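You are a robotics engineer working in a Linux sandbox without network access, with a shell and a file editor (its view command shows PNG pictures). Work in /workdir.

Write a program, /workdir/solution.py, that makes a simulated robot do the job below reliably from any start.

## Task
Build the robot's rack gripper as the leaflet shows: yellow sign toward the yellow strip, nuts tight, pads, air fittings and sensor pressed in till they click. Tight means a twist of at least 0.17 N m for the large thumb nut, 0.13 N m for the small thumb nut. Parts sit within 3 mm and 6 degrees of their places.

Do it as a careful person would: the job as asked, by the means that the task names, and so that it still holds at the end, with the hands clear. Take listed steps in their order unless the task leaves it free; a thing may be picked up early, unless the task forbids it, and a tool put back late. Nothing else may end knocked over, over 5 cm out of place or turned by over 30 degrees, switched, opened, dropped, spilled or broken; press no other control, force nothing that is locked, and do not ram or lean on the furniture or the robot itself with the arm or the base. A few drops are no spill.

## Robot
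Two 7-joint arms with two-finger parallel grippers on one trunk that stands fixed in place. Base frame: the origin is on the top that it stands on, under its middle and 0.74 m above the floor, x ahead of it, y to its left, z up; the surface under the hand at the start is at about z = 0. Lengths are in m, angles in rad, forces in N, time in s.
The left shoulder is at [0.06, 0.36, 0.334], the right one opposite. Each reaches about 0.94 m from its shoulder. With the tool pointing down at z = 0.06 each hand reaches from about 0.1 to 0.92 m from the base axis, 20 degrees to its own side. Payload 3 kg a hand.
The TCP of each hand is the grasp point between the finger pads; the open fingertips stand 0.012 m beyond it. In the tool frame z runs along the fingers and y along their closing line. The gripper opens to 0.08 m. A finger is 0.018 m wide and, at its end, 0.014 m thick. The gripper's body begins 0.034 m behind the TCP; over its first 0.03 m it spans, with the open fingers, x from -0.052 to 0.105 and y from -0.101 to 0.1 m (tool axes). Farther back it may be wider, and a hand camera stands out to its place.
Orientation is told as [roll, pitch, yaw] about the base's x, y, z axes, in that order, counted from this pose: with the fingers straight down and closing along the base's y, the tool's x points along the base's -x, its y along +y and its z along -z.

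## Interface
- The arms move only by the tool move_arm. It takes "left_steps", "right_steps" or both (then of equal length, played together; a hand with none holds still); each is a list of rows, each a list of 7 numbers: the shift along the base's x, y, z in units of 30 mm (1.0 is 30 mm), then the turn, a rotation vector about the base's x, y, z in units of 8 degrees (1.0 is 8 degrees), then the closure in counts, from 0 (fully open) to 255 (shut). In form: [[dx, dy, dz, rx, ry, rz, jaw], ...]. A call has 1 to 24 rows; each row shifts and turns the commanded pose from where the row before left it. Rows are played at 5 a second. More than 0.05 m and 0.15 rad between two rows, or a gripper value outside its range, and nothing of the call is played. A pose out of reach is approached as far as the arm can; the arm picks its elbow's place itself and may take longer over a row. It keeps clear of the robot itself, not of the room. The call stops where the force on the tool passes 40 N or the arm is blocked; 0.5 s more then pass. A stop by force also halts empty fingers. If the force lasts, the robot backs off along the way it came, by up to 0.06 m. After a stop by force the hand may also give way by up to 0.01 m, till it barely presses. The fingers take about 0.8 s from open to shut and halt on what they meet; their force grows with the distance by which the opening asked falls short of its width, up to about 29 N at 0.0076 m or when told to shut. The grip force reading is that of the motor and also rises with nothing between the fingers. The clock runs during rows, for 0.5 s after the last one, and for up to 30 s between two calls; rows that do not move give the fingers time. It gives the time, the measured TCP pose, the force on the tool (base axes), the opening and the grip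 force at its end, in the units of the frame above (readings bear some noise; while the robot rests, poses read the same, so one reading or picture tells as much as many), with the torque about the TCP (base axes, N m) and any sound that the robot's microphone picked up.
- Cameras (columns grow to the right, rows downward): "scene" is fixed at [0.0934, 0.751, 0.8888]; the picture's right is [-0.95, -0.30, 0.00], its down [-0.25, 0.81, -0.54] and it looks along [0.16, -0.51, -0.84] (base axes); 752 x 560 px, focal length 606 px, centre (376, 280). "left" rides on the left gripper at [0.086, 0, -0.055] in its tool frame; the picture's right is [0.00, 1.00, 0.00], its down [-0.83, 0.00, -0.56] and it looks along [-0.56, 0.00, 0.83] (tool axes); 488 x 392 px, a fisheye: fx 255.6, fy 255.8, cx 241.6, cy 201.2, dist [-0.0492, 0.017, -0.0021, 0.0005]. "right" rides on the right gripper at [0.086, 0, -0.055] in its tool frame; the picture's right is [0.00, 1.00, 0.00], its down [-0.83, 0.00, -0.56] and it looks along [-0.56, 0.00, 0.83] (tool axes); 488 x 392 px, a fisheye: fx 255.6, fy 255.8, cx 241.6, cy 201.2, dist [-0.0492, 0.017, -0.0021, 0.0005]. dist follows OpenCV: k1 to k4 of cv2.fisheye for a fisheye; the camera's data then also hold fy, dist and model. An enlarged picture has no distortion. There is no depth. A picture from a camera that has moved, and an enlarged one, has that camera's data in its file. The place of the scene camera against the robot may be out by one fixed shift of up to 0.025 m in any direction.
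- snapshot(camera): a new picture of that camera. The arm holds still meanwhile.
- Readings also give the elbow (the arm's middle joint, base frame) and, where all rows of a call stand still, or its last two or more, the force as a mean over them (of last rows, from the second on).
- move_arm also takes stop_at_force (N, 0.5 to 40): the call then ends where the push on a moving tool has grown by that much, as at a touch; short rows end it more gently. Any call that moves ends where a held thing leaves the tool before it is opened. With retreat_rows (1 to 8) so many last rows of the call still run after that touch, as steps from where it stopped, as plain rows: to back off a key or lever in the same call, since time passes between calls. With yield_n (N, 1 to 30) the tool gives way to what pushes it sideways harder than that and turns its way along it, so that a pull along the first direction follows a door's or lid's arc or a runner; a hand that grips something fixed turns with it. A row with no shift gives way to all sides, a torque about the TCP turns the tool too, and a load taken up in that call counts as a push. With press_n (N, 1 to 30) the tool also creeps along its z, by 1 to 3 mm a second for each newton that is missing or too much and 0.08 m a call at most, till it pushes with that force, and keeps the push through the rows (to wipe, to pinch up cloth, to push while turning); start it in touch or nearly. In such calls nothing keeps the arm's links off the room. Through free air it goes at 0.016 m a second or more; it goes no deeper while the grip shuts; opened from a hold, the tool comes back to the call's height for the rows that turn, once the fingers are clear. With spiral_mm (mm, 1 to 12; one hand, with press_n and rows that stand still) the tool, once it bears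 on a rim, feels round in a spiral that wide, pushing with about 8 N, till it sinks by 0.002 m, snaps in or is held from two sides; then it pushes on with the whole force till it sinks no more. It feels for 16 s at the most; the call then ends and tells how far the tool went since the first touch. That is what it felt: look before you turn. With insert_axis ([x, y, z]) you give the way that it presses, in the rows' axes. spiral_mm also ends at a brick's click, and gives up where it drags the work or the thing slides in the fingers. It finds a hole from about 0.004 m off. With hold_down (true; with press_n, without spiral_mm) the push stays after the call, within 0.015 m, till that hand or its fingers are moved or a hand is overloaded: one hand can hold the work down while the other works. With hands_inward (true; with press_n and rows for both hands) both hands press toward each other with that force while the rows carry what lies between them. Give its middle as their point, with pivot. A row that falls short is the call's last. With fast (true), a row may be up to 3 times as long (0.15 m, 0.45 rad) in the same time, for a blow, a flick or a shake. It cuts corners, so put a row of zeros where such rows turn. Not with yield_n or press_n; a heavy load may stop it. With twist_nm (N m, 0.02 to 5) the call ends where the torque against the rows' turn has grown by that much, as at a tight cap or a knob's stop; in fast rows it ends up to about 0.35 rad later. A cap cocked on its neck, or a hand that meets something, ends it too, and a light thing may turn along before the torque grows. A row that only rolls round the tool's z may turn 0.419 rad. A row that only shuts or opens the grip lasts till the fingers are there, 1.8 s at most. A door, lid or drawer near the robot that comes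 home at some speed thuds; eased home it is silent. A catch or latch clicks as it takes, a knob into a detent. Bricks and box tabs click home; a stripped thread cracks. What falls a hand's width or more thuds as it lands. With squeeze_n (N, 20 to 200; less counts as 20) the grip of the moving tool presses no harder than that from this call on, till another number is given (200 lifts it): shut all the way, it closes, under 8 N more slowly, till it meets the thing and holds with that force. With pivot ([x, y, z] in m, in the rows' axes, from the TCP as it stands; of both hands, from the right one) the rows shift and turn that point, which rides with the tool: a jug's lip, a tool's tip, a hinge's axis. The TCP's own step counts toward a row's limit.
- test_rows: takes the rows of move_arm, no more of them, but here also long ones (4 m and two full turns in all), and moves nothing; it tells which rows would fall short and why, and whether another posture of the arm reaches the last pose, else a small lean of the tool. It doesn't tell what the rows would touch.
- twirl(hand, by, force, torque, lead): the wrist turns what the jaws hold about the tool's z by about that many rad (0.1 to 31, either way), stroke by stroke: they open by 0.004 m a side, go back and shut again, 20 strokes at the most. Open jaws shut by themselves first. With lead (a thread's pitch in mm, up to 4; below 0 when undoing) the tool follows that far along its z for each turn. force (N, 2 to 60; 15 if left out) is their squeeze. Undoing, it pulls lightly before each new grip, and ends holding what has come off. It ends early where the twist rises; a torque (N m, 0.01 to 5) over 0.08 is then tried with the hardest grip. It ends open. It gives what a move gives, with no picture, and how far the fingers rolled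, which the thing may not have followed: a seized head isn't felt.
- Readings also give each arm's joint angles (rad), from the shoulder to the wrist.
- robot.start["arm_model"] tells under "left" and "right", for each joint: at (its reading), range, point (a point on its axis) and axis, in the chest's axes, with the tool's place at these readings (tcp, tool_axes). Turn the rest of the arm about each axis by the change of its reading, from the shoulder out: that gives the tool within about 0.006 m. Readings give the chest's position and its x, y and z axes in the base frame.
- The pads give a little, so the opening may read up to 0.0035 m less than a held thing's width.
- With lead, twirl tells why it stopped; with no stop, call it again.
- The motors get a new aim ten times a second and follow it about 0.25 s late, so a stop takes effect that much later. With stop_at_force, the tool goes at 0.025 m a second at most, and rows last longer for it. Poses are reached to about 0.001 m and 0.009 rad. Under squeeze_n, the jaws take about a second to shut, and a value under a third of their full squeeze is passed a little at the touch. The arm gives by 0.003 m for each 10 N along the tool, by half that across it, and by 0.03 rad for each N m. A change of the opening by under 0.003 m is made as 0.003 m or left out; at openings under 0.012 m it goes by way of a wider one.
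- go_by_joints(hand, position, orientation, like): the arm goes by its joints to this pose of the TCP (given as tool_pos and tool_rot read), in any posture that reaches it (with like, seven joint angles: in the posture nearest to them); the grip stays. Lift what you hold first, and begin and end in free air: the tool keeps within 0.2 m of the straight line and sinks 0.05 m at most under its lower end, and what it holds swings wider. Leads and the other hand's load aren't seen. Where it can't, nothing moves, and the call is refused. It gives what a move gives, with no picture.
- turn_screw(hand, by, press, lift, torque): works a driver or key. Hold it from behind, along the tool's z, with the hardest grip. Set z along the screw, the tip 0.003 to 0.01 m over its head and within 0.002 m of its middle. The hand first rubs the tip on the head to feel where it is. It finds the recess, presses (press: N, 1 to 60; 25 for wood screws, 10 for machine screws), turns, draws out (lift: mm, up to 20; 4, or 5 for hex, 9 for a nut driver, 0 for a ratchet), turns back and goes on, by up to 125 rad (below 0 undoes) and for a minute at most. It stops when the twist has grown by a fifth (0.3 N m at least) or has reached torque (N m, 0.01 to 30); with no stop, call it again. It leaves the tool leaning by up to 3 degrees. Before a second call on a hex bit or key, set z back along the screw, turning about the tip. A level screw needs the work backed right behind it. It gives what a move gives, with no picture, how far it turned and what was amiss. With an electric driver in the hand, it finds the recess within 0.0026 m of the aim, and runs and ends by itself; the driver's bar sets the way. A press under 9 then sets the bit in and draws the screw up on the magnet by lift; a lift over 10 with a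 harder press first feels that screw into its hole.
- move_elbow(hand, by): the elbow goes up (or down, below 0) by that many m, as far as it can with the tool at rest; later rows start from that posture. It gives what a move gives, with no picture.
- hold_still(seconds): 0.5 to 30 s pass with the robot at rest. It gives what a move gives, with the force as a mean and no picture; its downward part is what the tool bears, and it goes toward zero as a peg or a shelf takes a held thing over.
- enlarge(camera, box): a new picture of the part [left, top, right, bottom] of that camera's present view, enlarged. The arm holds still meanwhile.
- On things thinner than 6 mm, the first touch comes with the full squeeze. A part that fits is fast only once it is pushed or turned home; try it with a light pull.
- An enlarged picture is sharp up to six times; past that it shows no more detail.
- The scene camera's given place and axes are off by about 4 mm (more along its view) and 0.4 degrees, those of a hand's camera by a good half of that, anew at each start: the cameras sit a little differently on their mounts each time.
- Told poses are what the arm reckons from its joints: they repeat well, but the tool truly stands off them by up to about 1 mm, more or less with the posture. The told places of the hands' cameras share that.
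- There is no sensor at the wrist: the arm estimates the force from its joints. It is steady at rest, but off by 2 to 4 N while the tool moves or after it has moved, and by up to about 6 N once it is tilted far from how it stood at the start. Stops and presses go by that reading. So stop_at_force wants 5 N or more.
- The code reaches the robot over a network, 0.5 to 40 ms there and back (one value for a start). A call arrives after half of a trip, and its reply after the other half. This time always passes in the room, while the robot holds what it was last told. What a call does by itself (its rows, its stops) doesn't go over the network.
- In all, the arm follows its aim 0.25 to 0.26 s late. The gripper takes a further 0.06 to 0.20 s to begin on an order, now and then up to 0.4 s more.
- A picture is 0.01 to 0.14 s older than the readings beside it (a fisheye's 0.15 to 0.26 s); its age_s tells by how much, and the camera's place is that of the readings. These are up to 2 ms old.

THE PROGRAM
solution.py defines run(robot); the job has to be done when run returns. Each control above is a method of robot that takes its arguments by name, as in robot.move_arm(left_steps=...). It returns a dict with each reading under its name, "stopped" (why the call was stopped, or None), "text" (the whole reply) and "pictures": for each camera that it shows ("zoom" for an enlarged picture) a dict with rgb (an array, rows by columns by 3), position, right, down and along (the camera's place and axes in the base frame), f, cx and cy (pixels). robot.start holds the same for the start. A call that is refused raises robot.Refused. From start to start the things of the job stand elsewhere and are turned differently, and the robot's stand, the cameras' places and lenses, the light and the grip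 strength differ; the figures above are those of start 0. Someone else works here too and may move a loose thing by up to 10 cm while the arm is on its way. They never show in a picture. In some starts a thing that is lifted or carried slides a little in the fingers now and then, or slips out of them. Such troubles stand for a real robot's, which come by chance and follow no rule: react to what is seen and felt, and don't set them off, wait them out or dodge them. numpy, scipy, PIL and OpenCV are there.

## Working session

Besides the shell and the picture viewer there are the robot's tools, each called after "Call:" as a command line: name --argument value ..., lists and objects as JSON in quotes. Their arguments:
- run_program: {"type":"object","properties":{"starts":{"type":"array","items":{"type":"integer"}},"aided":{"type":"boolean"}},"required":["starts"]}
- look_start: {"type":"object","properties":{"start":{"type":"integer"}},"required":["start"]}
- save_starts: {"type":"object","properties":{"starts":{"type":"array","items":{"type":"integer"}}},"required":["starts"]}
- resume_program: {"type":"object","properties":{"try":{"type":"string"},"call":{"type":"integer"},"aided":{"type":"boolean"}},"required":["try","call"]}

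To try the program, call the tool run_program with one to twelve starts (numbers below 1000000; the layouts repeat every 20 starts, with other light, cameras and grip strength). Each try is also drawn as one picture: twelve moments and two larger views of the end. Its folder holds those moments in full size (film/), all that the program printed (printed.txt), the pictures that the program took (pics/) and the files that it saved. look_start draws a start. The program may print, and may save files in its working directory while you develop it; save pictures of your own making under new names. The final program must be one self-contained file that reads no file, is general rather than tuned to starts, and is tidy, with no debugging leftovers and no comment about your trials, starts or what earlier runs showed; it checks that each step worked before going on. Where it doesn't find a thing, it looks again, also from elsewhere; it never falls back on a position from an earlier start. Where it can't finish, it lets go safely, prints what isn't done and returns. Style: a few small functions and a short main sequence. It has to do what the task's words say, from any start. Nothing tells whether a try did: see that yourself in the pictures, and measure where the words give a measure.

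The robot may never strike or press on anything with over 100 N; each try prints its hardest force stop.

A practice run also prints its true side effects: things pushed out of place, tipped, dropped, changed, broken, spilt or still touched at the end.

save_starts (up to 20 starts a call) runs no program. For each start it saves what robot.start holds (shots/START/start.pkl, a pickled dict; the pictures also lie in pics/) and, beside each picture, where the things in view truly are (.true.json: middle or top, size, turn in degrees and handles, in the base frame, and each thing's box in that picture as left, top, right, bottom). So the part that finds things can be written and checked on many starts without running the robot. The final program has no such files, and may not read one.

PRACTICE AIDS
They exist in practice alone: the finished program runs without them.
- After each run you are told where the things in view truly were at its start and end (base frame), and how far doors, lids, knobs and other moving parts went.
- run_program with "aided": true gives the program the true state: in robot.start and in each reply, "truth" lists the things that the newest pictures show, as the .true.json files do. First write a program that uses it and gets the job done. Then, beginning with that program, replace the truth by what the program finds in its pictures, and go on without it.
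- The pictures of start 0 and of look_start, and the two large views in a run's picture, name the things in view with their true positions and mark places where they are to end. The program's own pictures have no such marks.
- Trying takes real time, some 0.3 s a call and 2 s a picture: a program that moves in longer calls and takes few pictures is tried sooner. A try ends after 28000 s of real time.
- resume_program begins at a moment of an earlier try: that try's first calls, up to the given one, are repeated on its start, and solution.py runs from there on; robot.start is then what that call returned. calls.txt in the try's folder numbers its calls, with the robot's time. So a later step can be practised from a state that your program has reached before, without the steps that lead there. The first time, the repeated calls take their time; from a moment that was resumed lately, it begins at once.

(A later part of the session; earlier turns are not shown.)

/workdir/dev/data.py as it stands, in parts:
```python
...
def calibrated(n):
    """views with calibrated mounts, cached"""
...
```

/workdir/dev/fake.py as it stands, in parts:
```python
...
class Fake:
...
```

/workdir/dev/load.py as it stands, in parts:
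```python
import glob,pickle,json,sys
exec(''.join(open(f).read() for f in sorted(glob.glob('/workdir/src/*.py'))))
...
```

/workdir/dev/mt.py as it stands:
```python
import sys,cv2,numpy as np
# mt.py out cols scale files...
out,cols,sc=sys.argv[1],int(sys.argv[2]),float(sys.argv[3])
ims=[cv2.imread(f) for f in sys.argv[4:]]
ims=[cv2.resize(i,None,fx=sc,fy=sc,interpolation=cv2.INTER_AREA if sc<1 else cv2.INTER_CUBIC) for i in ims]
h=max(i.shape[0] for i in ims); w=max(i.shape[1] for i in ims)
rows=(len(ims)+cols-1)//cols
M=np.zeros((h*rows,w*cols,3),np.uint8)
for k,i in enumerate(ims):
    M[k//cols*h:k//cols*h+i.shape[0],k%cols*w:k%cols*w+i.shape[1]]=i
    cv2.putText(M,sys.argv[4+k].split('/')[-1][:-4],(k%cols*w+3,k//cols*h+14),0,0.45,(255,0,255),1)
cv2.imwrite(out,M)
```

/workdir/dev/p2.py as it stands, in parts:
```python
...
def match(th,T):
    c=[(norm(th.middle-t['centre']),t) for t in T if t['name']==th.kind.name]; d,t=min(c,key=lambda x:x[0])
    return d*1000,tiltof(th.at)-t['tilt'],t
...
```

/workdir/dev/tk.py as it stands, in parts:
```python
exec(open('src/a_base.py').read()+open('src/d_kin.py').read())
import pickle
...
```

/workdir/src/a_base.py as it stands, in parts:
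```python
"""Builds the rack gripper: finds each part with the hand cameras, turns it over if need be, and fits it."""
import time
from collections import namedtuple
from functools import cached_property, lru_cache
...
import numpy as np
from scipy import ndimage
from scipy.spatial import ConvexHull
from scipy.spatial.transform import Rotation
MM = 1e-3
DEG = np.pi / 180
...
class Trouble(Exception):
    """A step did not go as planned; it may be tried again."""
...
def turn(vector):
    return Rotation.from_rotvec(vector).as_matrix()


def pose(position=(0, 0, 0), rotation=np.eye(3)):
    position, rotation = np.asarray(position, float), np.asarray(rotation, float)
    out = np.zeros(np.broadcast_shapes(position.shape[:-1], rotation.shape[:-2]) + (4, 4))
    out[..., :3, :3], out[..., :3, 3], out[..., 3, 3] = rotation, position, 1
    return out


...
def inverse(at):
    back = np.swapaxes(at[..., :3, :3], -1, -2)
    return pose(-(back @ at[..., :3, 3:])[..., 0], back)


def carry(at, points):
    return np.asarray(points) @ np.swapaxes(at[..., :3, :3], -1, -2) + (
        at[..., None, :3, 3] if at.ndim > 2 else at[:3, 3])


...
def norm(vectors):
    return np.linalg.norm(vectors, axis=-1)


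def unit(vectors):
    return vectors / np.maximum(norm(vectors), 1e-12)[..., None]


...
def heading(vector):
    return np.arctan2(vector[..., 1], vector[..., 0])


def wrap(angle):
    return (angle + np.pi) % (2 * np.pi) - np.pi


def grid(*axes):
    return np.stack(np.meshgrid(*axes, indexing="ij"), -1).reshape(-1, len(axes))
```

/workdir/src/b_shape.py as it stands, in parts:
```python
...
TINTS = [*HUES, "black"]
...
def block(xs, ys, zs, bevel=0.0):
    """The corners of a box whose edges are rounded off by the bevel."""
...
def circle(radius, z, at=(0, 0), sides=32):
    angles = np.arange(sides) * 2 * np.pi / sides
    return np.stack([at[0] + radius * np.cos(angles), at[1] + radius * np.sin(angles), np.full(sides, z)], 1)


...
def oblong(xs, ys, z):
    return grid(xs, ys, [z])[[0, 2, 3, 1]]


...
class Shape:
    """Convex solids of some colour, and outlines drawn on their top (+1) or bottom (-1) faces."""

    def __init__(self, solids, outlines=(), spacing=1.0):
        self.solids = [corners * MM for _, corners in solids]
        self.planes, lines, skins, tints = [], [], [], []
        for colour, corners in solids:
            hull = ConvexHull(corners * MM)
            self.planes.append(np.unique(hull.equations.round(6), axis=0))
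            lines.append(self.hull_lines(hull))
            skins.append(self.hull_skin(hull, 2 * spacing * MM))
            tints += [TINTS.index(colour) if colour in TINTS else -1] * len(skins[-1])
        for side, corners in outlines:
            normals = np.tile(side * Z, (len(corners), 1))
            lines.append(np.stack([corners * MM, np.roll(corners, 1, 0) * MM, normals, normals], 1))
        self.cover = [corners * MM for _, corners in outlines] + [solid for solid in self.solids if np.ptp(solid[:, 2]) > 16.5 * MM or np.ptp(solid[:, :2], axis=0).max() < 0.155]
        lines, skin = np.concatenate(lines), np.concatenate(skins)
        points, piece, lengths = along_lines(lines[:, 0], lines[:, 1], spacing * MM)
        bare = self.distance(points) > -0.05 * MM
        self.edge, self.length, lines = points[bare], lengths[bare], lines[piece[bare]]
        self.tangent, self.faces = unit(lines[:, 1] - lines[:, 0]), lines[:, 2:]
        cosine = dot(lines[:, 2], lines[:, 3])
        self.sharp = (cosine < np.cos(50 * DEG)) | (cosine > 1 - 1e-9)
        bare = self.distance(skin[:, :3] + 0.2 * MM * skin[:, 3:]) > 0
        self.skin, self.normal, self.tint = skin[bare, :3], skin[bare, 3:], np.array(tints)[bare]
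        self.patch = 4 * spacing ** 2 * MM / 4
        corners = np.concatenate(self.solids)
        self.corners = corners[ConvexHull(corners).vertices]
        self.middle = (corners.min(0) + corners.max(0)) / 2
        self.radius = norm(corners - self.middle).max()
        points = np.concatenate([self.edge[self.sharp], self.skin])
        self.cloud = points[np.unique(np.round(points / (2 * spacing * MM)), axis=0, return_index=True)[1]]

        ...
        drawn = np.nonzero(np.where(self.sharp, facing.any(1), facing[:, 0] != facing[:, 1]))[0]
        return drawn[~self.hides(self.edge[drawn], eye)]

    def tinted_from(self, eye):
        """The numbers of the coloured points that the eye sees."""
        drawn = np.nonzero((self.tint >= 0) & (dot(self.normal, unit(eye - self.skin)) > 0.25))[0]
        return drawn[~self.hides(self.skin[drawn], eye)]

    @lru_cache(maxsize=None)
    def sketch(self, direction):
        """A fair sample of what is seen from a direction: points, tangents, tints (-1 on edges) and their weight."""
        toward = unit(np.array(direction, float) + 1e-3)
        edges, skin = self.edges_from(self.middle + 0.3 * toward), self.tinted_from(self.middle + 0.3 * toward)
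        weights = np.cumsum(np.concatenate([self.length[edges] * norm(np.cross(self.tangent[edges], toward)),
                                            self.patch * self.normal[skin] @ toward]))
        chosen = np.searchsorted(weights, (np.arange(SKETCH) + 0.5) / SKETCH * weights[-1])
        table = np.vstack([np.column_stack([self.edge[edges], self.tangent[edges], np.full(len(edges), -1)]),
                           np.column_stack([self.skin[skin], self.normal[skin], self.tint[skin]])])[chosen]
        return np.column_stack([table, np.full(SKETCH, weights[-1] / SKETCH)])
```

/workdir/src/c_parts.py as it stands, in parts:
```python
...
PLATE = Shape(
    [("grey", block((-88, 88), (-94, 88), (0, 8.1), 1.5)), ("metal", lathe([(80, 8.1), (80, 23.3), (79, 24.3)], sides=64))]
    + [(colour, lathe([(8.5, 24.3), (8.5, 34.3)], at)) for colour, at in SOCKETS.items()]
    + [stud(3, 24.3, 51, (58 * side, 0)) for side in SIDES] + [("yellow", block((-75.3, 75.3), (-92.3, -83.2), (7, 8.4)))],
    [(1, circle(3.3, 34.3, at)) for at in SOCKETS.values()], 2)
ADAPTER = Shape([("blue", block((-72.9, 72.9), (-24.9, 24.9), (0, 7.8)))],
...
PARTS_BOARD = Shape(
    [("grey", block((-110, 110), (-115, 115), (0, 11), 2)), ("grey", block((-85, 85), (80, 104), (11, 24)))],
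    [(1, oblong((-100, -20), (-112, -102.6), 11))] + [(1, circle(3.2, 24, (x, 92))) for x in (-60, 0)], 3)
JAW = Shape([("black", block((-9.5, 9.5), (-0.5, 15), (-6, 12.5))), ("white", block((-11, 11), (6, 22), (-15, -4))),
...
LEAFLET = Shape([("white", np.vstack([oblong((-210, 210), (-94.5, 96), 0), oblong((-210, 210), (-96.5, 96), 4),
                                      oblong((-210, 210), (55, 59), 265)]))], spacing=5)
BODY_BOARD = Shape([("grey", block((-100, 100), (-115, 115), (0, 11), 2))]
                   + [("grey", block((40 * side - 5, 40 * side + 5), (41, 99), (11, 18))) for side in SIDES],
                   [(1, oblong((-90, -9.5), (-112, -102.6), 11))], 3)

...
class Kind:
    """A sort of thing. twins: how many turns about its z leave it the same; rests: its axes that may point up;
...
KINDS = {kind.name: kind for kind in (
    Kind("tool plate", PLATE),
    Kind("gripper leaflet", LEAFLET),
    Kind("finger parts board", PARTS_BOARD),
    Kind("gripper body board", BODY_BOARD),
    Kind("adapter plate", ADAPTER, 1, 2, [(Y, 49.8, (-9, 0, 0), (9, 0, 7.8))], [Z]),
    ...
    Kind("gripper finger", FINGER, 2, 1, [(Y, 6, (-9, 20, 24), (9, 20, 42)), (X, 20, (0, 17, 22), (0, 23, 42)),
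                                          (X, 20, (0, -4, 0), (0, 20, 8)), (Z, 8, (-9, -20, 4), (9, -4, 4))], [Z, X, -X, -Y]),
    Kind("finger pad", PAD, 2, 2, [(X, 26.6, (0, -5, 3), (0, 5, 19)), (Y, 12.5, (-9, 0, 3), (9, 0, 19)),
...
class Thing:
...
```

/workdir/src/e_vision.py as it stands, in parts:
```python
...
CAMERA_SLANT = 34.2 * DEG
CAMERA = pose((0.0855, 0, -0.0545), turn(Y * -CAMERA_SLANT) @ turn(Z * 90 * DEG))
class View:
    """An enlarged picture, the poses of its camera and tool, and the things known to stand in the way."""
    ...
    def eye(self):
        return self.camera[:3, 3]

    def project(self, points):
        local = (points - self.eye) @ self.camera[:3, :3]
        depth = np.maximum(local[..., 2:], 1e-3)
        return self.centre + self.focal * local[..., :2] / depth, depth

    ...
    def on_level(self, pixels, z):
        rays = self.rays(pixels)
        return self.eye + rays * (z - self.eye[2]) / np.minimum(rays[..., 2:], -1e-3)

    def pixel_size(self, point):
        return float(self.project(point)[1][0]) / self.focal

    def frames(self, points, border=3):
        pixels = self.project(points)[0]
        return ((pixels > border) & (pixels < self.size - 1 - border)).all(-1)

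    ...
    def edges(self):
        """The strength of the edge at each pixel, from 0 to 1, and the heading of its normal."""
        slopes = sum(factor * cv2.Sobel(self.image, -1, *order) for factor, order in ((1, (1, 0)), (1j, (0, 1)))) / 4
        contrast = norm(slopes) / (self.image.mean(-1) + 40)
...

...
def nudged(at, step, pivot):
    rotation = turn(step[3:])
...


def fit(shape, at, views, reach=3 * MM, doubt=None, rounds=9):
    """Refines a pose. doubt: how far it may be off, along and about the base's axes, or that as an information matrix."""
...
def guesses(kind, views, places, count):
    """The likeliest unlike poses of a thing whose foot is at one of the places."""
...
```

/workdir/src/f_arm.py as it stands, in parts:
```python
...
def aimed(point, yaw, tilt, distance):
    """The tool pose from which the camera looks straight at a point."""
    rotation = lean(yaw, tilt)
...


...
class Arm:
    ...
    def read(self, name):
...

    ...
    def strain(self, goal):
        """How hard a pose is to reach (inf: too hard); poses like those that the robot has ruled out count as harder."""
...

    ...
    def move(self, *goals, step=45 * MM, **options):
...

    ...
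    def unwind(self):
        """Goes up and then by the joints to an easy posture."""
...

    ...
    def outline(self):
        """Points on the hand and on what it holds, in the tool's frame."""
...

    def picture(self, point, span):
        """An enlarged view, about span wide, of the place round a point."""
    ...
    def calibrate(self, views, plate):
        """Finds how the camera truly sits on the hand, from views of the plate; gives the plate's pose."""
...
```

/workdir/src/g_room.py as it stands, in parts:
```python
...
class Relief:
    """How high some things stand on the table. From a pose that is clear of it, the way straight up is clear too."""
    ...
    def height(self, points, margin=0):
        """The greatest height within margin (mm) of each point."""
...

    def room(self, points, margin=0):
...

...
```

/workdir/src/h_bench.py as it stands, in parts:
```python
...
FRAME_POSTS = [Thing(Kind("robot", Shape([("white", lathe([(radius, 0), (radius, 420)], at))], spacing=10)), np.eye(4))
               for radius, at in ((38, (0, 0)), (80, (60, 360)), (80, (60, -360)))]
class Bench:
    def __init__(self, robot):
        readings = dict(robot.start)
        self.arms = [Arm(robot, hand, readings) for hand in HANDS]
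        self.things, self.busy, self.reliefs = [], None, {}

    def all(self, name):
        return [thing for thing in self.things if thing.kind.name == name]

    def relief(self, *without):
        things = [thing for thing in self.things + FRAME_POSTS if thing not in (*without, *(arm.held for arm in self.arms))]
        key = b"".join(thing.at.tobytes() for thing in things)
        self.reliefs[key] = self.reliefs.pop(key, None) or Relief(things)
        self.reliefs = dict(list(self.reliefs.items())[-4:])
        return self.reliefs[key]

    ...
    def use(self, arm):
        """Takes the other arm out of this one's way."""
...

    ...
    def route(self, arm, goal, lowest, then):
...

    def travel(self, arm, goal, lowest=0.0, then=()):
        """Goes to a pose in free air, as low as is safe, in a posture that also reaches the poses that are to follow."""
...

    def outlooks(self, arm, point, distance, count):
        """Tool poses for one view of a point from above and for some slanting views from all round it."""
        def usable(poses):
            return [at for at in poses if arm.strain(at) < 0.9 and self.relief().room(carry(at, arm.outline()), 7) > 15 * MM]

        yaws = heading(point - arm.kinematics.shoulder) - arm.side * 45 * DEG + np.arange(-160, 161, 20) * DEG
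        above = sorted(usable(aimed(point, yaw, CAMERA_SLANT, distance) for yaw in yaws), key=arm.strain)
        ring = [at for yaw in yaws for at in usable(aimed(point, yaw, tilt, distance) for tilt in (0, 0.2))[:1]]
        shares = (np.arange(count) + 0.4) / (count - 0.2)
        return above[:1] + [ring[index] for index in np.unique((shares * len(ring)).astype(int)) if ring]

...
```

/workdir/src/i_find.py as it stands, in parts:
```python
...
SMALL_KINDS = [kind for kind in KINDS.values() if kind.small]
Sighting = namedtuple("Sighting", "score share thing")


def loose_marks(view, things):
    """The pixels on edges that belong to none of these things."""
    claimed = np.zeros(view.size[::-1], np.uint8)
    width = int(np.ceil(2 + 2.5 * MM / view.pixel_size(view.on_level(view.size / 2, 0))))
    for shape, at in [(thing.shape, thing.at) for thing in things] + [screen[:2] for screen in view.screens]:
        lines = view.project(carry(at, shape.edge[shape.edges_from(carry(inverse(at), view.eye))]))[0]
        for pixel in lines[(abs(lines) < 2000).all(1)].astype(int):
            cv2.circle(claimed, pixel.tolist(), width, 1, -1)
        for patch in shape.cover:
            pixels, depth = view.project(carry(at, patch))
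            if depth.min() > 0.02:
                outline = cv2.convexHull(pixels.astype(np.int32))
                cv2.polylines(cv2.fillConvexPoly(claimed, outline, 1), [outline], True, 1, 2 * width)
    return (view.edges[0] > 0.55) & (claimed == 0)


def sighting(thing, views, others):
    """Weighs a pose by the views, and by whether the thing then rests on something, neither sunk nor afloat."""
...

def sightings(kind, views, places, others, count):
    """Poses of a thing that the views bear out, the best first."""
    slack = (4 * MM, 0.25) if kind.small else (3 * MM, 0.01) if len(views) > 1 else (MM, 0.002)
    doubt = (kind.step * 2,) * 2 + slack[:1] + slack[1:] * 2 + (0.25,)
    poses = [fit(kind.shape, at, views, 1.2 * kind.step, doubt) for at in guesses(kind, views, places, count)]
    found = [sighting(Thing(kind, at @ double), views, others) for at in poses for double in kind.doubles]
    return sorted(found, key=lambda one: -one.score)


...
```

View /workdir/pics/m.png

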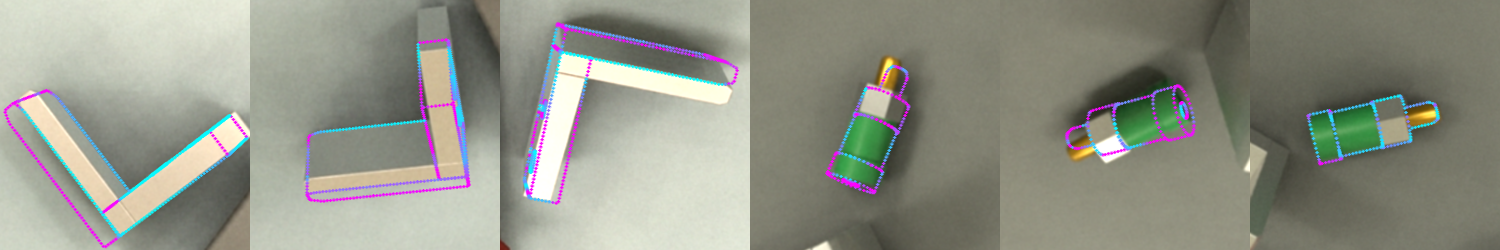

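```bash
cd /workdir; export OPENBLAS_NUM_THREADS=1; python3 - <<'E'
p='src/b_shape.py'; s=open(p).read()
s=s.replace('''        self.cover = [corners * MM for _, corners in outlines] + [solid for solid in self.solids if np.ptp(solid[:, 2]) > 16.5 * MM or np.ptp(solid[:, :2], axis=0).max() < 0.155]
''','''        self.cover = [corners * MM for _, corners in outlines] + [
            solid for solid in self.solids if np.ptp(solid[:, 2]) > 0.03 or np.ptp(solid, axis=0).max() < 0.15]
''')
s=s.replace("self.patch = 4 * spacing ** 2 * MM / 4","self.patch = spacing ** 2 * MM")
open(p,'w').write(s)
p='src/c_parts.py'; s=open(p).read()
s=s.replace("(9, -4, 4))], [Z, X, -X, -Y]),","(9, -4, 4))], [Z, X, -X, -Y],\n         pose((0, 23 * MM, 23 * MM), turn(unit(Z - Y) * np.pi))),")
open(p,'w').write(s)

p='src/h_bench.py'; s=open(p).read()
a=s.index('    def outlooks(')
s=s[:a]+'''    def outlooks(self, arm, point, distance):
        """Tool poses for a view of a point from above, and for slanting views from all round it."""
        def usable(poses):
            return [at for at in poses if arm.strain(at) < 1.1 and self.relief().room(carry(at, arm.outline()), 7) > 15 * MM]

        yaws = heading(point - arm.kinematics.shoulder) - arm.side * 45 * DEG + np.arange(-160, 161, 20) * DEG
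        above = sorted(usable(aimed(point, yaw, CAMERA_SLANT, distance) for yaw in yaws), key=arm.strain)
        ring = [at for yaw in yaws for at in usable(aimed(point, yaw, tilt, distance) for tilt in (0, 0.2))[:1]]
        return above[:1], ring

    def look_round(self, point, span, distance, arms=None):
        """A view from above and three slanting ones, by the arm that gets round the point best."""
        options = {arm: self.outlooks(arm, point, distance) for arm in arms or self.arms}
        arm = max(options, key=lambda arm: 8 * len(options[arm][0]) + min(len(options[arm][1]), 13) + 2.5 * (arm is self.busy))
        above, ring = options[arm]
        sides = np.unique((np.array([0.1, 0.5, 0.9]) * len(ring)).astype(int)) if ring else []
        self.use(arm)
        views = []
        for at in above + [ring[side] for side in sides]:
            path = self.route(arm, at, 0, ())
            if path and not arm.move(*path)["stopped"]:
                views.append(arm.picture(point, span))
        if len(views) < 2:
            arm.unwind()
            raise Trouble(f"the {arm.hand} hand gets no good look at {point.round(2)}")
        return views
'''
s=s.replace('''    def relief(self''','''    def loose(self, kind):
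        return [thing for thing in self.things if thing.kind is kind and not thing.fitted]

    def forget(self, things):
        self.things = [thing for thing in self.things if thing not in things]

    def shift_work(self, change):
        """Takes note that the plate, with all that is fitted to it, has moved."""
        for thing in self.things:
            thing.at = change @ thing.at if thing.fitted else thing.at

    def relief(self''')
s=s.replace('''    def all(self, name):
        return [thing for thing in self.things if thing.kind.name == name]

''','')
s=s.replace("self.things, self.busy, self.reliefs = [], None, {}","self.things, self.plate, self.busy, self.reliefs = [], None, None, {}")
open(p,'w').write(s)

p='src/i_find.py'; s=open(p).read()
a=s.index('def sightings(')
s=s[:a]+'''def refined(kind, at, views, others):
    slack = (4 * MM, 0.25) if kind.small else (3 * MM, 0.03) if len(views) > 1 else (MM, 0.002)
    at = fit(kind.shape, at, views, 1.2 * kind.step, (kind.step * 2,) * 2 + slack[:1] + slack[1:] * 2 + (0.25,))
    return max((sighting(Thing(kind, at @ double), views, others) for double in kind.doubles), key=score_of)


def polished(thing, views, others):
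    """The best that comes of fitting a thing anew from poses round about its own."""
    starts = [nudged(thing.at, np.append(0 * axis, 0.2 * axis), thing.middle) for axis in (X, Y, Z, -X, -Y, -Z)]
    starts += [thing.at @ double for double in thing.kind.doubles]
    return max((refined(thing.kind, at, views, others) for at in starts), key=score_of)


def overlap(one, other):
    if norm(one.middle - other.middle) > one.shape.radius + other.shape.radius:
        return False
    sunk = [(b.shape.distance(carry(inverse(b.at) @ a.at, a.shape.cloud)) < -MM).mean() for a, b in ((one, other), (other, one))]
    return max(sunk) > 0.04 or norm(one.middle - other.middle) < 9 * MM


def places_for(kind, view, middle, radius, others):
    """Spots round a point, on the table or on what stands there, where the view shows a sign of such a thing."""
    relief, places = Relief(others), middle * (1, 1, 0) + grid(*[np.arange(-radius, radius, kind.step)] * 2, [0])
    places = places[norm((places - middle)[:, :2]) < radius]
    levels = np.round([relief.height(places + step) for step in grid(*[(-0.4, 0, 0.4)] * 2, [0]) * kind.shape.radius], 3)
    places = np.unique(np.concatenate([places + Z * level[:, None] for level in np.sort(levels, axis=0)[::4]]), axis=0)
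    places = places[view.frames(places + 10 * MM * Z)]
    columns, rows = view.project(places + 10 * MM * Z)[0].astype(int).T
    tints, signs = np.bincount(kind.shape.tint + 1)[1:], [loose_marks(view, others)]
    if len(tints) and kind.small:
        signs.append(cv2.morphologyEx((view.tints[tints.argmax()] > 0.5).astype(np.uint8), cv2.MORPH_OPEN, np.ones((2, 2))))
    distances = [cv2.distanceTransform(1 - sign.astype(np.uint8), cv2.DIST_L2, 3)[rows, columns] for sign in signs]
    return places[np.max(distances, axis=0) * view.pixel_size(middle) < 0.45 * kind.shape.radius]


def recognise(kinds, views, middle, radius, others):
    """The things of these kinds that lie within a radius of a point, among some others that are known."""
    found, things = [], []
    for kind in kinds:
        places = places_for(kind, views[0], middle, radius + 5 * MM, others)
        found += [refined(kind, at, views, others) for at in guesses(kind, views, places, 12 if kind.small else 4)]
    for _, share, thing in sorted(found, key=score_of, reverse=True):
        if share > 0.45 and not any(overlap(thing, other) for other in things):
            _, share, thing = polished(thing, views, others)
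            things += [thing] * bool(share > 0.56 and not any(overlap(thing, other) for other in things))
    return [thing for thing in things if norm((thing.middle - middle)[:2]) < radius]


def inspect(bench, point, kind):
    """Looks closely at a place from all sides, and notes what lies there: small parts, or else a thing of this kind."""
    kinds, radius, span = (SMALL_KINDS, 50 * MM, 0.15) if kind.small else ([kind], 40 * MM, 0.24)
    point = np.append(point[:2], 15 * MM)
    views = bench.look_round(point, span, 0.23 if kind.small else 0.26)
    others = [thing for thing in bench.things if thing.fitted or thing.kind not in kinds]
    found = recognise(kinds, views, point, radius, others)
    bench.forget([old for old in bench.things if old not in others and (
        norm((old.middle - point)[:2]) < radius - 6 * MM or any(overlap(old, new) for new in found))])
    bench.things += found


def overview(bench, offset):
    """Pictures of the whole table from high up, each with the arm that took it."""
    left, right = bench.arms
    pictures = []
    for arm, x, y, tilt, distance, span in ((right, 0.4, -0.25, CAMERA_SLANT, 0.42, 0.48), (right, 0.4, 0.1, CAMERA_SLANT, 0.42, 0.48),
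                                            (right, 0.52, 0.1, 0.2, 0.52, 0.8), (left, 0.4, 0.45, CAMERA_SLANT, 0.42, 0.48)):
        point = np.array([x, y, 0]) + offset
        bench.use(arm)
        bench.travel(arm, aimed(point, 0, tilt, distance), 0.33)
        pictures.append((arm, arm.picture(point - X * 0.08 * (span < 0.5), span)))
    return pictures


def large_thing(kind, level, views):
    """The best sighting of an upright large thing in any of the views."""
    places = grid(np.arange(0.1, 0.75, kind.step), np.arange(-0.45, 0.7, kind.step), [level])
    return max((refined(kind, at, [view], []) for view in views
                for at in guesses(kind, [view], places[view.frames(places)], 4)), key=score_of)


def cloth_heap(views):
    """A heap that holds whatever the views show of the cloth."""
    points = []
    for view in views:
        mask = cv2.morphologyEx((view.tints[TINTS.index("teal")] > 0.5).astype(np.uint8), cv2.MORPH_OPEN, np.ones((13, 13)))
        points += list(view.on_level(np.argwhere(mask)[::7, ::-1].astype(float), 0.03)[:, :2] / MM)
    if len(points) < 30:
        return []
    rim = np.array(points)[ConvexHull(points).vertices]
    layers = [np.insert(rim.mean(0) + share * (rim - rim.mean(0)), 2, z, 1) for share, z in ((1.05, 0), (1.05, 50), (0.6, 145))]
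    return [Thing(Kind("cloth", Shape([("teal", np.vstack(layers))], spacing=10)), np.eye(4))]


def unexplained(views, things):
    """Points of the table where the views show something that isn't known yet."""
    points = np.concatenate([view.on_level(np.argwhere(loose_marks(view, things + FRAME_POSTS))[:, ::-1].astype(float), 15 * MM)
                             for view in views])
    points = points[((points[:, :2] > (0.06, -0.44)) & (points[:, :2] < (0.68, 0.66))).all(1)]
    return points[Relief(FRAME_POSTS).height(points, 25) == 0]


def survey_large_things(bench, pictures):
    views = [view for _, view in pictures]
    fitted = [thing.kind for thing in bench.things if thing.fitted and thing is not bench.plate]
    found = {kind: large_thing(kind, level, views[2:3] if kind.shape is LEAFLET else views[:2] + views[3:])
             for kind, level in LEVELS.items() if kind not in fitted}
    plate = found.pop(KINDS["tool plate"])
    if plate.share < 0.5:
        raise Trouble("the tool plate isn't in sight")
    bench.things = [thing for thing in bench.things if thing.fitted or thing.kind.small] + cloth_heap(views) + [
        thing for _, share, thing in found.values() if share > (0.62 if thing.kind.clamps else 0.4)]
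    if bench.plate is None:
        bench.plate, plate.thing.fitted = plate.thing, True
        bench.things.append(bench.plate)
    bench.shift_work(plate.thing.at @ inverse(bench.plate.at))


def survey(bench, offset=0 * X):
    """Finds the things on the table, and sets the hands' cameras right by the plate."""
    pictures = overview(bench, offset)
    survey_large_things(bench, pictures)
    for arm in bench.arms:
        views = bench.look_round(bench.plate.middle, 0.25, 0.25, [arm])
        for view in views:
            view.screens += [(thing.shape, thing.at, MM) for thing in bench.things if thing.fitted and thing is not bench.plate]
        bench.shift_work(arm.calibrate(views, bench.plate.at) @ inverse(bench.plate.at))
    for arm, view in pictures:
        view.camera = view.tool @ arm.mount
    views = [view for _, view in pictures]
    for thing in bench.things:
        if thing.kind in LEVELS and not thing.fitted:
            thing.at = fit(thing.shape, thing.at, views, 7 * MM, (0.01, 0.01, 0.1 * MM, 0.0005, 0.0005, 0.05))
    visited = []
    while any(sum(thing.kind is kind for thing in bench.things) < kind.count for kind in SMALL_KINDS) and len(visited) < 16:
        points = unexplained(views[:2] + views[3:], bench.things)
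        points = points[norm(points[:, None] - np.array(visited + [9 * X])).min(1) > 35 * MM]
        crowd = cKDTree(points).query_ball_point(points, 15 * MM, return_length=True)
        if crowd.max(initial=0) < 25:
            break
        near = points[(norm(points - points[crowd.argmax()]) < 45 * MM) & (crowd >= 25)]
        visited.append((near.min(0) + near.max(0)) / 2)
        inspect(bench, visited[-1], SMALL_KINDS[0])
'''
s=s.replace('''Sighting = namedtuple("Sighting", "score share thing")
''','''LEVELS = {KINDS[name]: level * MM for name, level in (("tool plate", 0), ("gripper leaflet", 0), ("finger parts board", 0),
                                                      ("gripper body board", 0), ("adapter plate", 18), ("gripper body", 11))}
Sighting = namedtuple("Sighting", "score share thing")
score_of = attrgetter("score")
''')
open(p,'w').write(s)
p='src/a_base.py'; s=open(p).read()
s=s.replace("from scipy import ndimage\n","").replace("import ConvexHull","import ConvexHull, cKDTree").replace("lru_cache\n","lru_cache\nfrom operator import attrgetter\n").replace("import time\n","")
open(p,'w').write(s)
E
sed -i 's/import glob,pickle,json,sys/import glob,pickle,json,sys,time/' dev/load.py
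cat > dev/p6.py <<'E'
_n=__name__; __name__='x'; exec(open('/workdir/dev/p2.py').read()); __name__=_n
ims=[]
for n in map(int,sys.argv[1:]):
    L,T,M=calibrated(n); b=Bench(Fake(n)); t0=time.time()
    pics=[(b.arms[l['hand']=='right'],View(l['pic'],CAMERA,l['gap'])) for l in L[:4]]
    survey_large_things(b,pics); b.plate.at=M['plateright']; V=[l['view'] for l in L[:4]]; s=f'{n} {time.time()-t0:.0f}s'
    for th in b.things:
        if th.kind in LEVELS and not th.fitted:
            th.at=fit(th.shape,th.at,V,7*MM,(0.01,0.01,0.1*MM,0.0005,0.0005,0.05)); d,_,t=match(th,T); s+=f" {th.kind.name[-9:]} {d:.1f}/{wrap(2*(heading(th.at[:,0])-t['yaw']*DEG))/2/DEG:.0f}"
    P=unexplained(V[:2]+V[3:],b.things); crowd=cKDTree(P).query_ball_point(P,15*MM,return_length=True)
    S=np.array([t['centre'] for t in T if t['name'] in KINDS and KINDS[t['name']].small]); D=norm((P[:,None]-S)[...,:2])
    print(s,'least crowd',min(crowd[D[:,j]<0.025].max(initial=0) for j in range(len(S))),'false',crowd[D.min(1)>0.05].max(initial=0),len(b.things),flush=True)
    im=np.zeros((350,600,3),np.uint8); h=b.relief().widened[0][100:800:2,450:1650:2]; im[...]=np.clip(h*3000,0,150)[...,None]
    for p,c in zip(P,crowd): im[int(p[0]*500),int((p[1]+.45)*500)]=(0,255,255) if c>=25 else (255,100,0)
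    cv2.imwrite(f'/workdir/pics/u{n}.png',im)
E
(python3 dev/p6.py $(seq 0 9) > /tmp/a.txt &  python3 dev/p6.py $(seq 10 19) > /tmp/b.txt; wait); cat /tmp/a.txt /tmp/b.txt;  python3 dev/mt.py pics/m.png 3 1 pics/u{0,3,4,7,8,14,16,17,18}.png
```

```text
0 8s r leaflet 3.2/1 rts board 4.7/0 ody board 3.9/0 ter plate 5.2/0 pper body 1.6/-0 least crowd 349 false 333 7
1 5s r leaflet 1.3/0 rts board 3.1/-0 ody board 6.2/-1 ter plate 1.1/-0 pper body 1.3/1 least crowd 296 false 252 7
2 6s r leaflet 1.4/0 rts board 2.5/0 ody board 0.6/0 ter plate 3.5/0 pper body 3.4/-0 least crowd 380 false 303 7
3 6s r leaflet 103.3/3 rts board 5.7/-0 ody board 2.5/0 ter plate 1.2/0 pper body 1.5/0 least crowd 294 false 807 7
4 6s r leaflet 8.1/1 rts board 1.6/0 ody board 522.4/6 ter plate 1.2/-0 pper body 1.9/-0 least crowd 257 false 368 7
5 6s r leaflet 1.2/0 rts board 2.1/-0 ody board 4.6/0 ter plate 0.4/0 pper body 1.0/0 least crowd 297 false 299 7
6 6s r leaflet 2.7/0 rts board 1.8/-0 ody board 5.4/-0 ter plate 4.3/0 pper body 1.7/-0 least crowd 194 false 332 7
7 6s r leaflet 2.7/0 rts board 2.3/-0 ody board 6.2/0 ter plate 2.2/0 pper body 2.2/0 least crowd 335 false 336 7
8 6s r leaflet 125.1/0 rts board 5.8/-0 ody board 3.6/-1 ter plate 3.5/0 pper body 2.9/0 least crowd 205 false 831 7
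9 5s r leaflet 4.1/0 rts board 0.7/-0 ody board 3.7/0 ter plate 2.4/0 pper body 2.1/-1 least crowd 246 false 315 7
10 10s r leaflet 5.1/-0 rts board 4.2/0 ody board 486.7/-2 ter plate 1.5/-0 pper body 1.6/1 least crowd 160 false 378 7
11 6s r leaflet 13.4/-0 rts board 3.0/-0 ody board 490.4/13 ter plate 2.2/-0 pper body 2.2/0 least crowd 162 false 333 7
12 7s r leaflet 9.9/0 rts board 4.0/-0 ody board 480.7/5 ter plate 2.3/1 pper body 1.9/-1 least crowd 256 false 317 7
13 6s r leaflet 6.2/-0 rts board 2.1/-0 ody board 507.7/-4 ter plate 1.1/-0 pper body 0.7/-0 least crowd 184 false 367 7
14 7s r leaflet 1.0/0 rts board 8.5/-0 ody board 480.2/-7 ter plate 1.1/0 pper body 1.1/0 least crowd 152 false 465 7
15 6s r leaflet 2.8/0 rts board 1.6/-0 ody board 3.1/-0 ter plate 1.9/-0 pper body 1.4/-0 least crowd 162 false 416 7
16 6s r leaflet 0.9/0 rts board 2.6/-0 ody board 5.0/0 ter plate 6.0/-1 pper body 3.0/0 least crowd 272 false 294 7
17 7s r leaflet 12.1/-1 rts board 2.2/-1 ody board 9.4/0 ter plate 5.9/0 pper body 1.6/0 least crowd 238 false 336 7
18 5s r leaflet 119.2/0 rts board 3.1/-0 ody board 456.5/-4 ter plate 0.4/0 pper body 0.7/-0 least crowd 299 false 485 7
19 6s r leaflet 6.8/-0 rts board 6.1/-0 ody board 478.0/-7 ter plate 1.6/-0 pper body 1.7/0 least crowd 179 false 453 7
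```

View /workdir/pics/m.png

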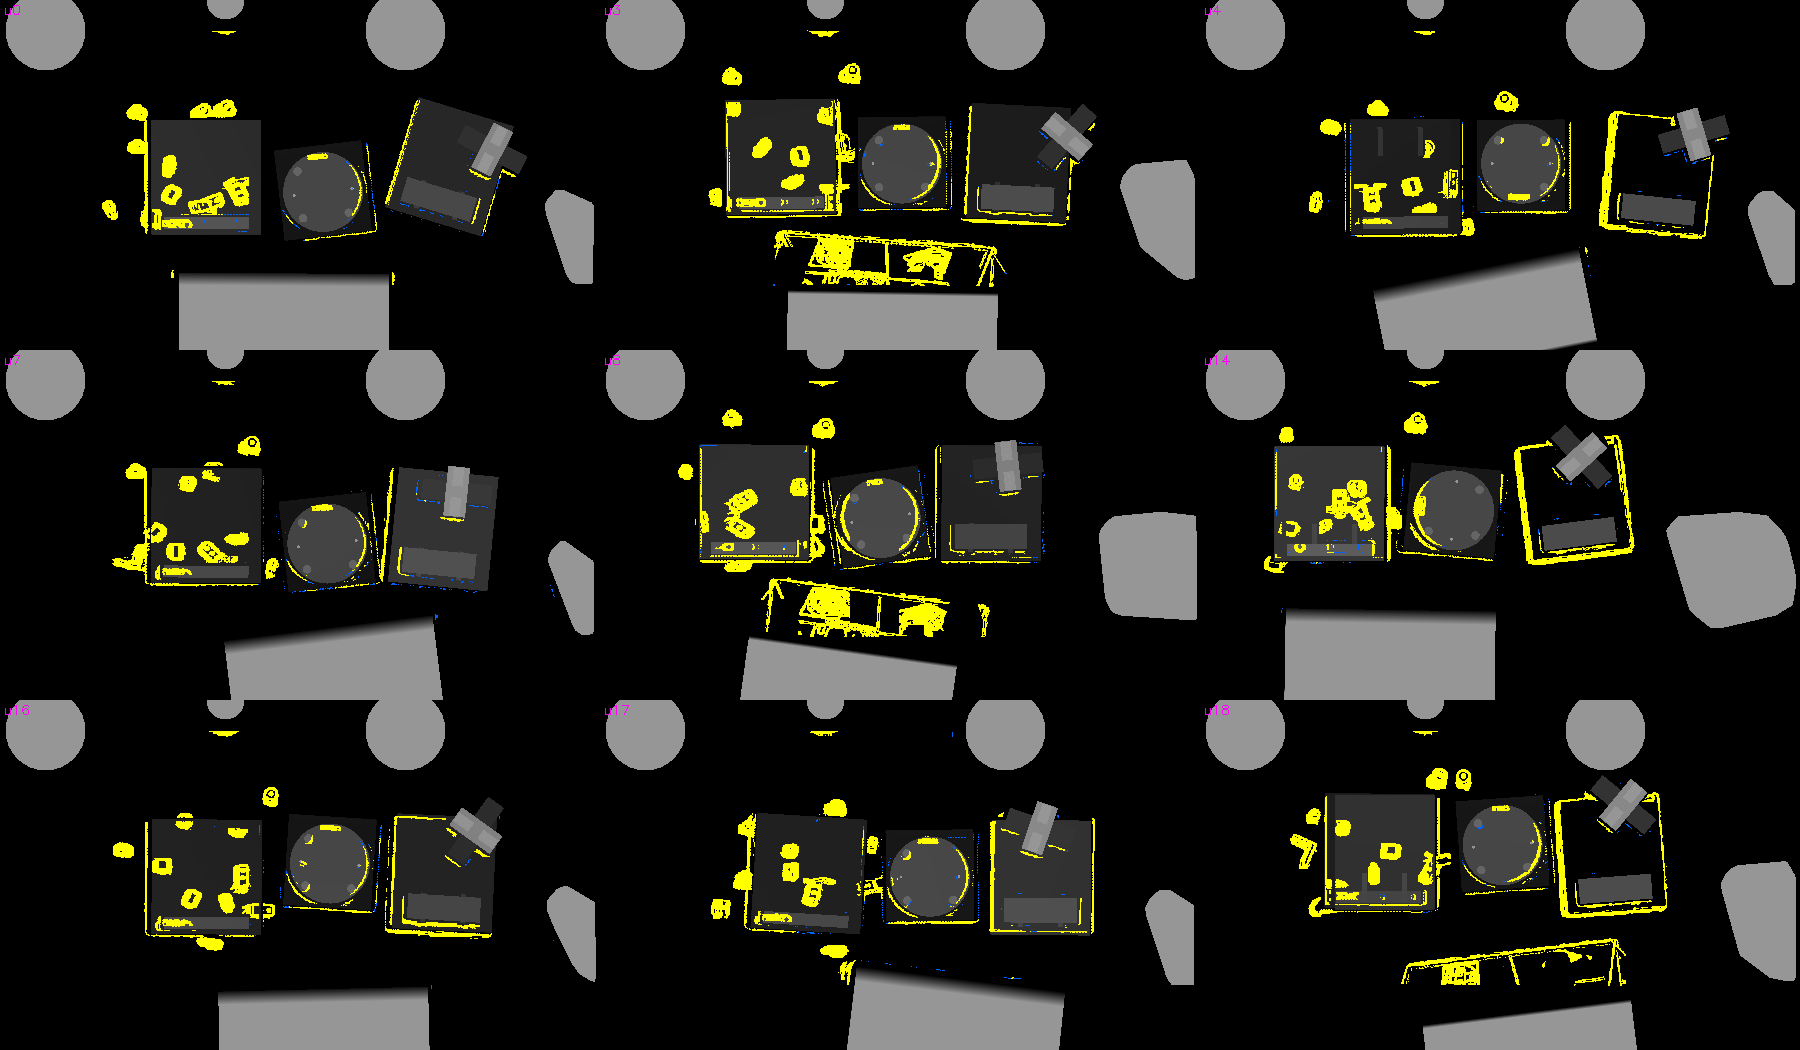

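```bash
cd /workdir; export OPENBLAS_NUM_THREADS=1; python3 - <<'E'
p='src/b_shape.py'; s=open(p).read()
s=s.replace('''and outlines drawn on their top (+1) or bottom (-1) faces."""

    def __init__(self, solids, outlines=(), spacing=1.0):''','''and outlines drawn on their top (+1) or bottom (-1) faces.
    Edges lower than shade are lost in the thing's own shadow."""

    def __init__(self, solids, outlines=(), spacing=1.0, shade=-np.inf):''')
s=s.replace("bare = self.distance(points) > -0.05 * MM","bare = (self.distance(points) > -0.05 * MM) & (points[:, 2] > shade * MM)")
s=s.replace("points = np.concatenate([self.edge[self.sharp], self.skin])","points = np.concatenate([self.edge[self.sharp], self.skin])")
open(p,'w').write(s)
p='src/c_parts.py'; s=open(p).read()
s=s.replace('''("grey", block((-110, 110), (-115, 115), (0, 11), 2))''','''("grey", block((-109.6, 109.6), (-114.6, 114.6), (0, 11)))''')
s=s.replace('''("grey", block((-100, 100), (-115, 115), (0, 11), 2))''','''("grey", block((-99.6, 99.6), (-114.6, 114.6), (0, 11)))''')
s=s.replace("for x in (-60, 0)], 3)","for x in (-60, 0)], 3, 10)").replace("(-112, -102.6), 11))], 3)","(-112, -102.6), 11))], 3, 10)")
s=s.replace("    [(1, circle(3.3, 34.3, at))","    [(1, oblong((-24, 24), (-73, -59), 24.3))] + [(1, circle(3.3, 34.3, at))")
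open(p,'w').write(s)
p='src/i_find.py'; s=open(p).read()
a=s.index('def large_thing'); b=s.index('def cloth_heap')
s=s[:a]+'''def large_thing(kind, views, floors):
    """The best sighting of an upright large thing in the views, not counting places that the floors take up."""
    places = grid(np.arange(0.1, 0.75, kind.step), np.arange(-0.45, 0.7, kind.step), [LEVELS[kind]])
    places = places[Relief(floors).height(places, 50) == 0]
    poses = [at for view in views for at in guesses(kind, [view], places[view.frames(places)], 8 if floors else 3)]
    return max((refined(kind, at, views, [], True) for at in poses), key=score_of)


'''+s[b:]
s=s.replace('''def refined(kind, at, views, others):
    slack = (4 * MM, 0.25) if kind.small else (3 * MM, 0.03) if len(views) > 1 else (MM, 0.002)''','''def refined(kind, at, views, others, level=False):
    slack = (0.2 * MM, 0.001) if level else (4 * MM, 0.25)''')
a=s.index('def survey_large_things'); b=s.index('    if bench.plate is None')
s=s[:a]+'''def survey_large_things(bench, views):
    bench.things = [thing for thing in bench.things if thing.fitted or thing.kind.small]
    floors = cloth_heap(views)
    for kind in LEVELS:
        if kind.clamps and any(thing.kind is kind for thing in bench.things):
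            continue
        _, share, thing = large_thing(kind, views, [] if kind.clamps or kind.shape is PLATE else floors)
        if share > (0.62 if kind.clamps else 0.4):
            (bench.things if kind.clamps else floors).append(thing)
            for view in views:
                view.screens += [(thing.shape, thing.at, MM)] * bool(kind.clamps)
    plate = next((thing for thing in floors if thing.shape is PLATE), None)
    if plate is None:
        raise Trouble("the tool plate isn't in sight")
    bench.things += [thing for thing in floors if thing is not plate]
'''+s[b:]
s=s.replace("bench.plate, plate.thing.fitted = plate.thing, True","bench.plate, plate.fitted = plate, True").replace("bench.shift_work(plate.thing.at @","bench.shift_work(plate.at @")
s=s.replace('''(("tool plate", 0), ("gripper leaflet", 0), ("finger parts board", 0),
                                                      ("gripper body board", 0), ("adapter plate", 18), ("gripper body", 11))}''','''(("adapter plate", 18), ("gripper body", 11), ("tool plate", 0),
                                                      ("finger parts board", 0), ("gripper body board", 0), ("gripper leaflet", 0))}''')
s=s.replace('''    survey_large_things(bench, pictures)
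''','''    survey_large_things(bench, [view for _, view in pictures])
''')
s=s.replace("width = int(np.ceil(2 + 2.5 * MM /","width = int(np.ceil(2.5 + 2.5 * MM /")
a=s.index('def unexplained'); b=s.index('def survey_large')
s=s[:a]+'''def unexplained(views, things):
    """Points of the table where the views show something unknown, and how strongly; straight lines hardly count."""
    points, weights = [], []
    for view in views:
        marks = loose_marks(view, things + FRAME_POSTS)
        total, *lean = (cv2.blur((marks * part).astype(np.float32), (21, 21))
                        for part in (1, np.cos(2 * view.edges[1]), np.sin(2 * view.edges[1])))
        points.append(view.on_level(np.argwhere(marks)[:, ::-1].astype(float), 15 * MM))
        weights.append((total - np.hypot(*lean))[marks])
    points, weights = np.concatenate(points), np.concatenate(weights)
    inside = ((points[:, :2] > (0.06, -0.44)) & (points[:, :2] < (0.68, 0.66))).all(1)
    return points, weights * inside * (Relief(FRAME_POSTS).height(points, 25) == 0)


'''+s[b:]
a=s.index("        points = unexplained(views[:2]"); b=s.index("        visited.append(")
s=s[:a]+'''        points, weights = unexplained(views[:2] + views[3:], bench.things)
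        weights *= norm(points[:, None] - np.array(visited + [9 * X])).min(1) > 35 * MM
        if weights.max() < 0.04:
            break
        near = points[(norm(points - points[weights.argmax()]) < 50 * MM) & (weights > min(0.1, 0.7 * weights.max()))]
'''+s[b:]
open(p,'w').write(s)
p='src/a_base.py'; s=open(p).read()
s=s.replace("import ConvexHull, cKDTree","import ConvexHull")
open(p,'w').write(s)
p='dev/p6.py'; s=open(p).read()
s=s.replace("survey_large_things(b,pics)","survey_large_things(b,[v for _,v in pics])").replace("P=unexplained(V[:2]+V[3:],b.things); crowd=cKDTree(P).query_ball_point(P,15*MM,return_length=True)","P,crowd=unexplained(V[:2]+V[3:],b.things); P=P[crowd>0]; crowd=(crowd[crowd>0]*1000).astype(int)").replace("c>=25","c>=70").replace("th.kind.name[-9:]","th.kind.name[-8:-3]")
open(p,'w').write(s)
E
(python3 dev/p6.py $(seq 0 9) > /tmp/a.txt &  python3 dev/p6.py $(seq 10 19) > /tmp/b.txt; wait); cat /tmp/a.txt /tmp/b.txt;  python3 dev/mt.py pics/m.png 3 0.8 pics/u{0,3,4,8,14,17}.png
```

```text
0 24s er pl 0.7/2 per b 0.9/-0 ts bo 0.4/0 dy bo 1.1/0  leaf 7.2/2 least crowd 215 false 52 7
1 20s er pl 0.7/-0 per b 1.4/0 ts bo 0.5/-0 dy bo 0.6/-0  leaf 1.5/0 least crowd 311 false 54 7
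2 19s er pl 1.3/0 per b 1.3/-0 ts bo 2.2/0 dy bo 0.6/0  leaf 1.3/0 least crowd 335 false 30 7
3 20s er pl 1.4/0 per b 1.0/0 ts bo 5.1/-0 dy bo 1.3/0  leaf 2.4/-0 least crowd 259 false 117 7
4 19s er pl 0.6/-0 per b 1.9/-0 ts bo 0.9/0 dy bo 431.4/-75  leaf 81.4/1 least crowd 334 false 435 7
5 20s er pl 0.3/0 per b 0.7/0 ts bo 0.8/-0 dy bo 1.1/1  leaf 1.0/0 least crowd 352 false 35 7
6 20s er pl 4.2/0 per b 1.7/-0 ts bo 1.1/0 dy bo 7.2/-1  leaf 1.4/0 least crowd 295 false 173 7
7 23s er pl 1.8/0 per b 2.2/0 ts bo 1.8/-0 dy bo 1.8/0  leaf 2.3/0 least crowd 310 false 43 7
8 20s er pl 0.6/0 ts bo 5.1/0  leaf 2.3/-0 least crowd 294 false 642 5
9 23s er pl 1.1/0 per b 0.7/-0 ts bo 0.8/0 dy bo 1.3/0  leaf 1.6/0 least crowd 151 false 34 7
10 24s er pl 1.4/-0 per b 1.0/1 ts bo 1.3/0 dy bo 1.2/-0  leaf 1.1/-0 least crowd 232 false 68 7
11 20s er pl 1.3/-0 per b 1.6/0 ts bo 0.6/-0 dy bo 2.5/-1  leaf 1.4/-0 least crowd 300 false 59 7
12 20s er pl 0.6/1 per b 0.2/-0 ts bo 0.8/0 dy bo 0.4/1  leaf 2.7/0 least crowd 319 false 105 7
13 22s er pl 1.0/-0 per b 0.9/-0 ts bo 0.8/-0 dy bo 1.1/-1  leaf 1.0/-0 least crowd 78 false 78 7
14 22s er pl 0.5/0 per b 1.1/0 ts bo 0.4/-0 dy bo 0.5/1  leaf 1.3/0 least crowd 187 false 82 7
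15 20s er pl 1.1/-0 per b 1.0/0 ts bo 1.8/-0 dy bo 1.5/-0  leaf 0.9/0 least crowd 299 false 86 7
16 22s er pl 1.2/0 per b 1.4/0 ts bo 1.0/-0 dy bo 2.9/0  leaf 1.3/0 least crowd 305 false 127 7
17 21s er pl 0.4/0 per b 1.0/0 ts bo 1.3/0 dy bo 4.2/1  leaf 0.4/-0 least crowd 312 false 95 7
18 21s er pl 0.3/0 per b 1.7/-1 ts bo 4.1/-1 dy bo 486.7/4  leaf 17.2/0 least crowd 301 false 386 7
19 20s er pl 1.6/-0 per b 1.5/0 ts bo 3.8/0 dy bo 1.9/-0  leaf 1.1/-0 least crowd 242 false 91 7
```

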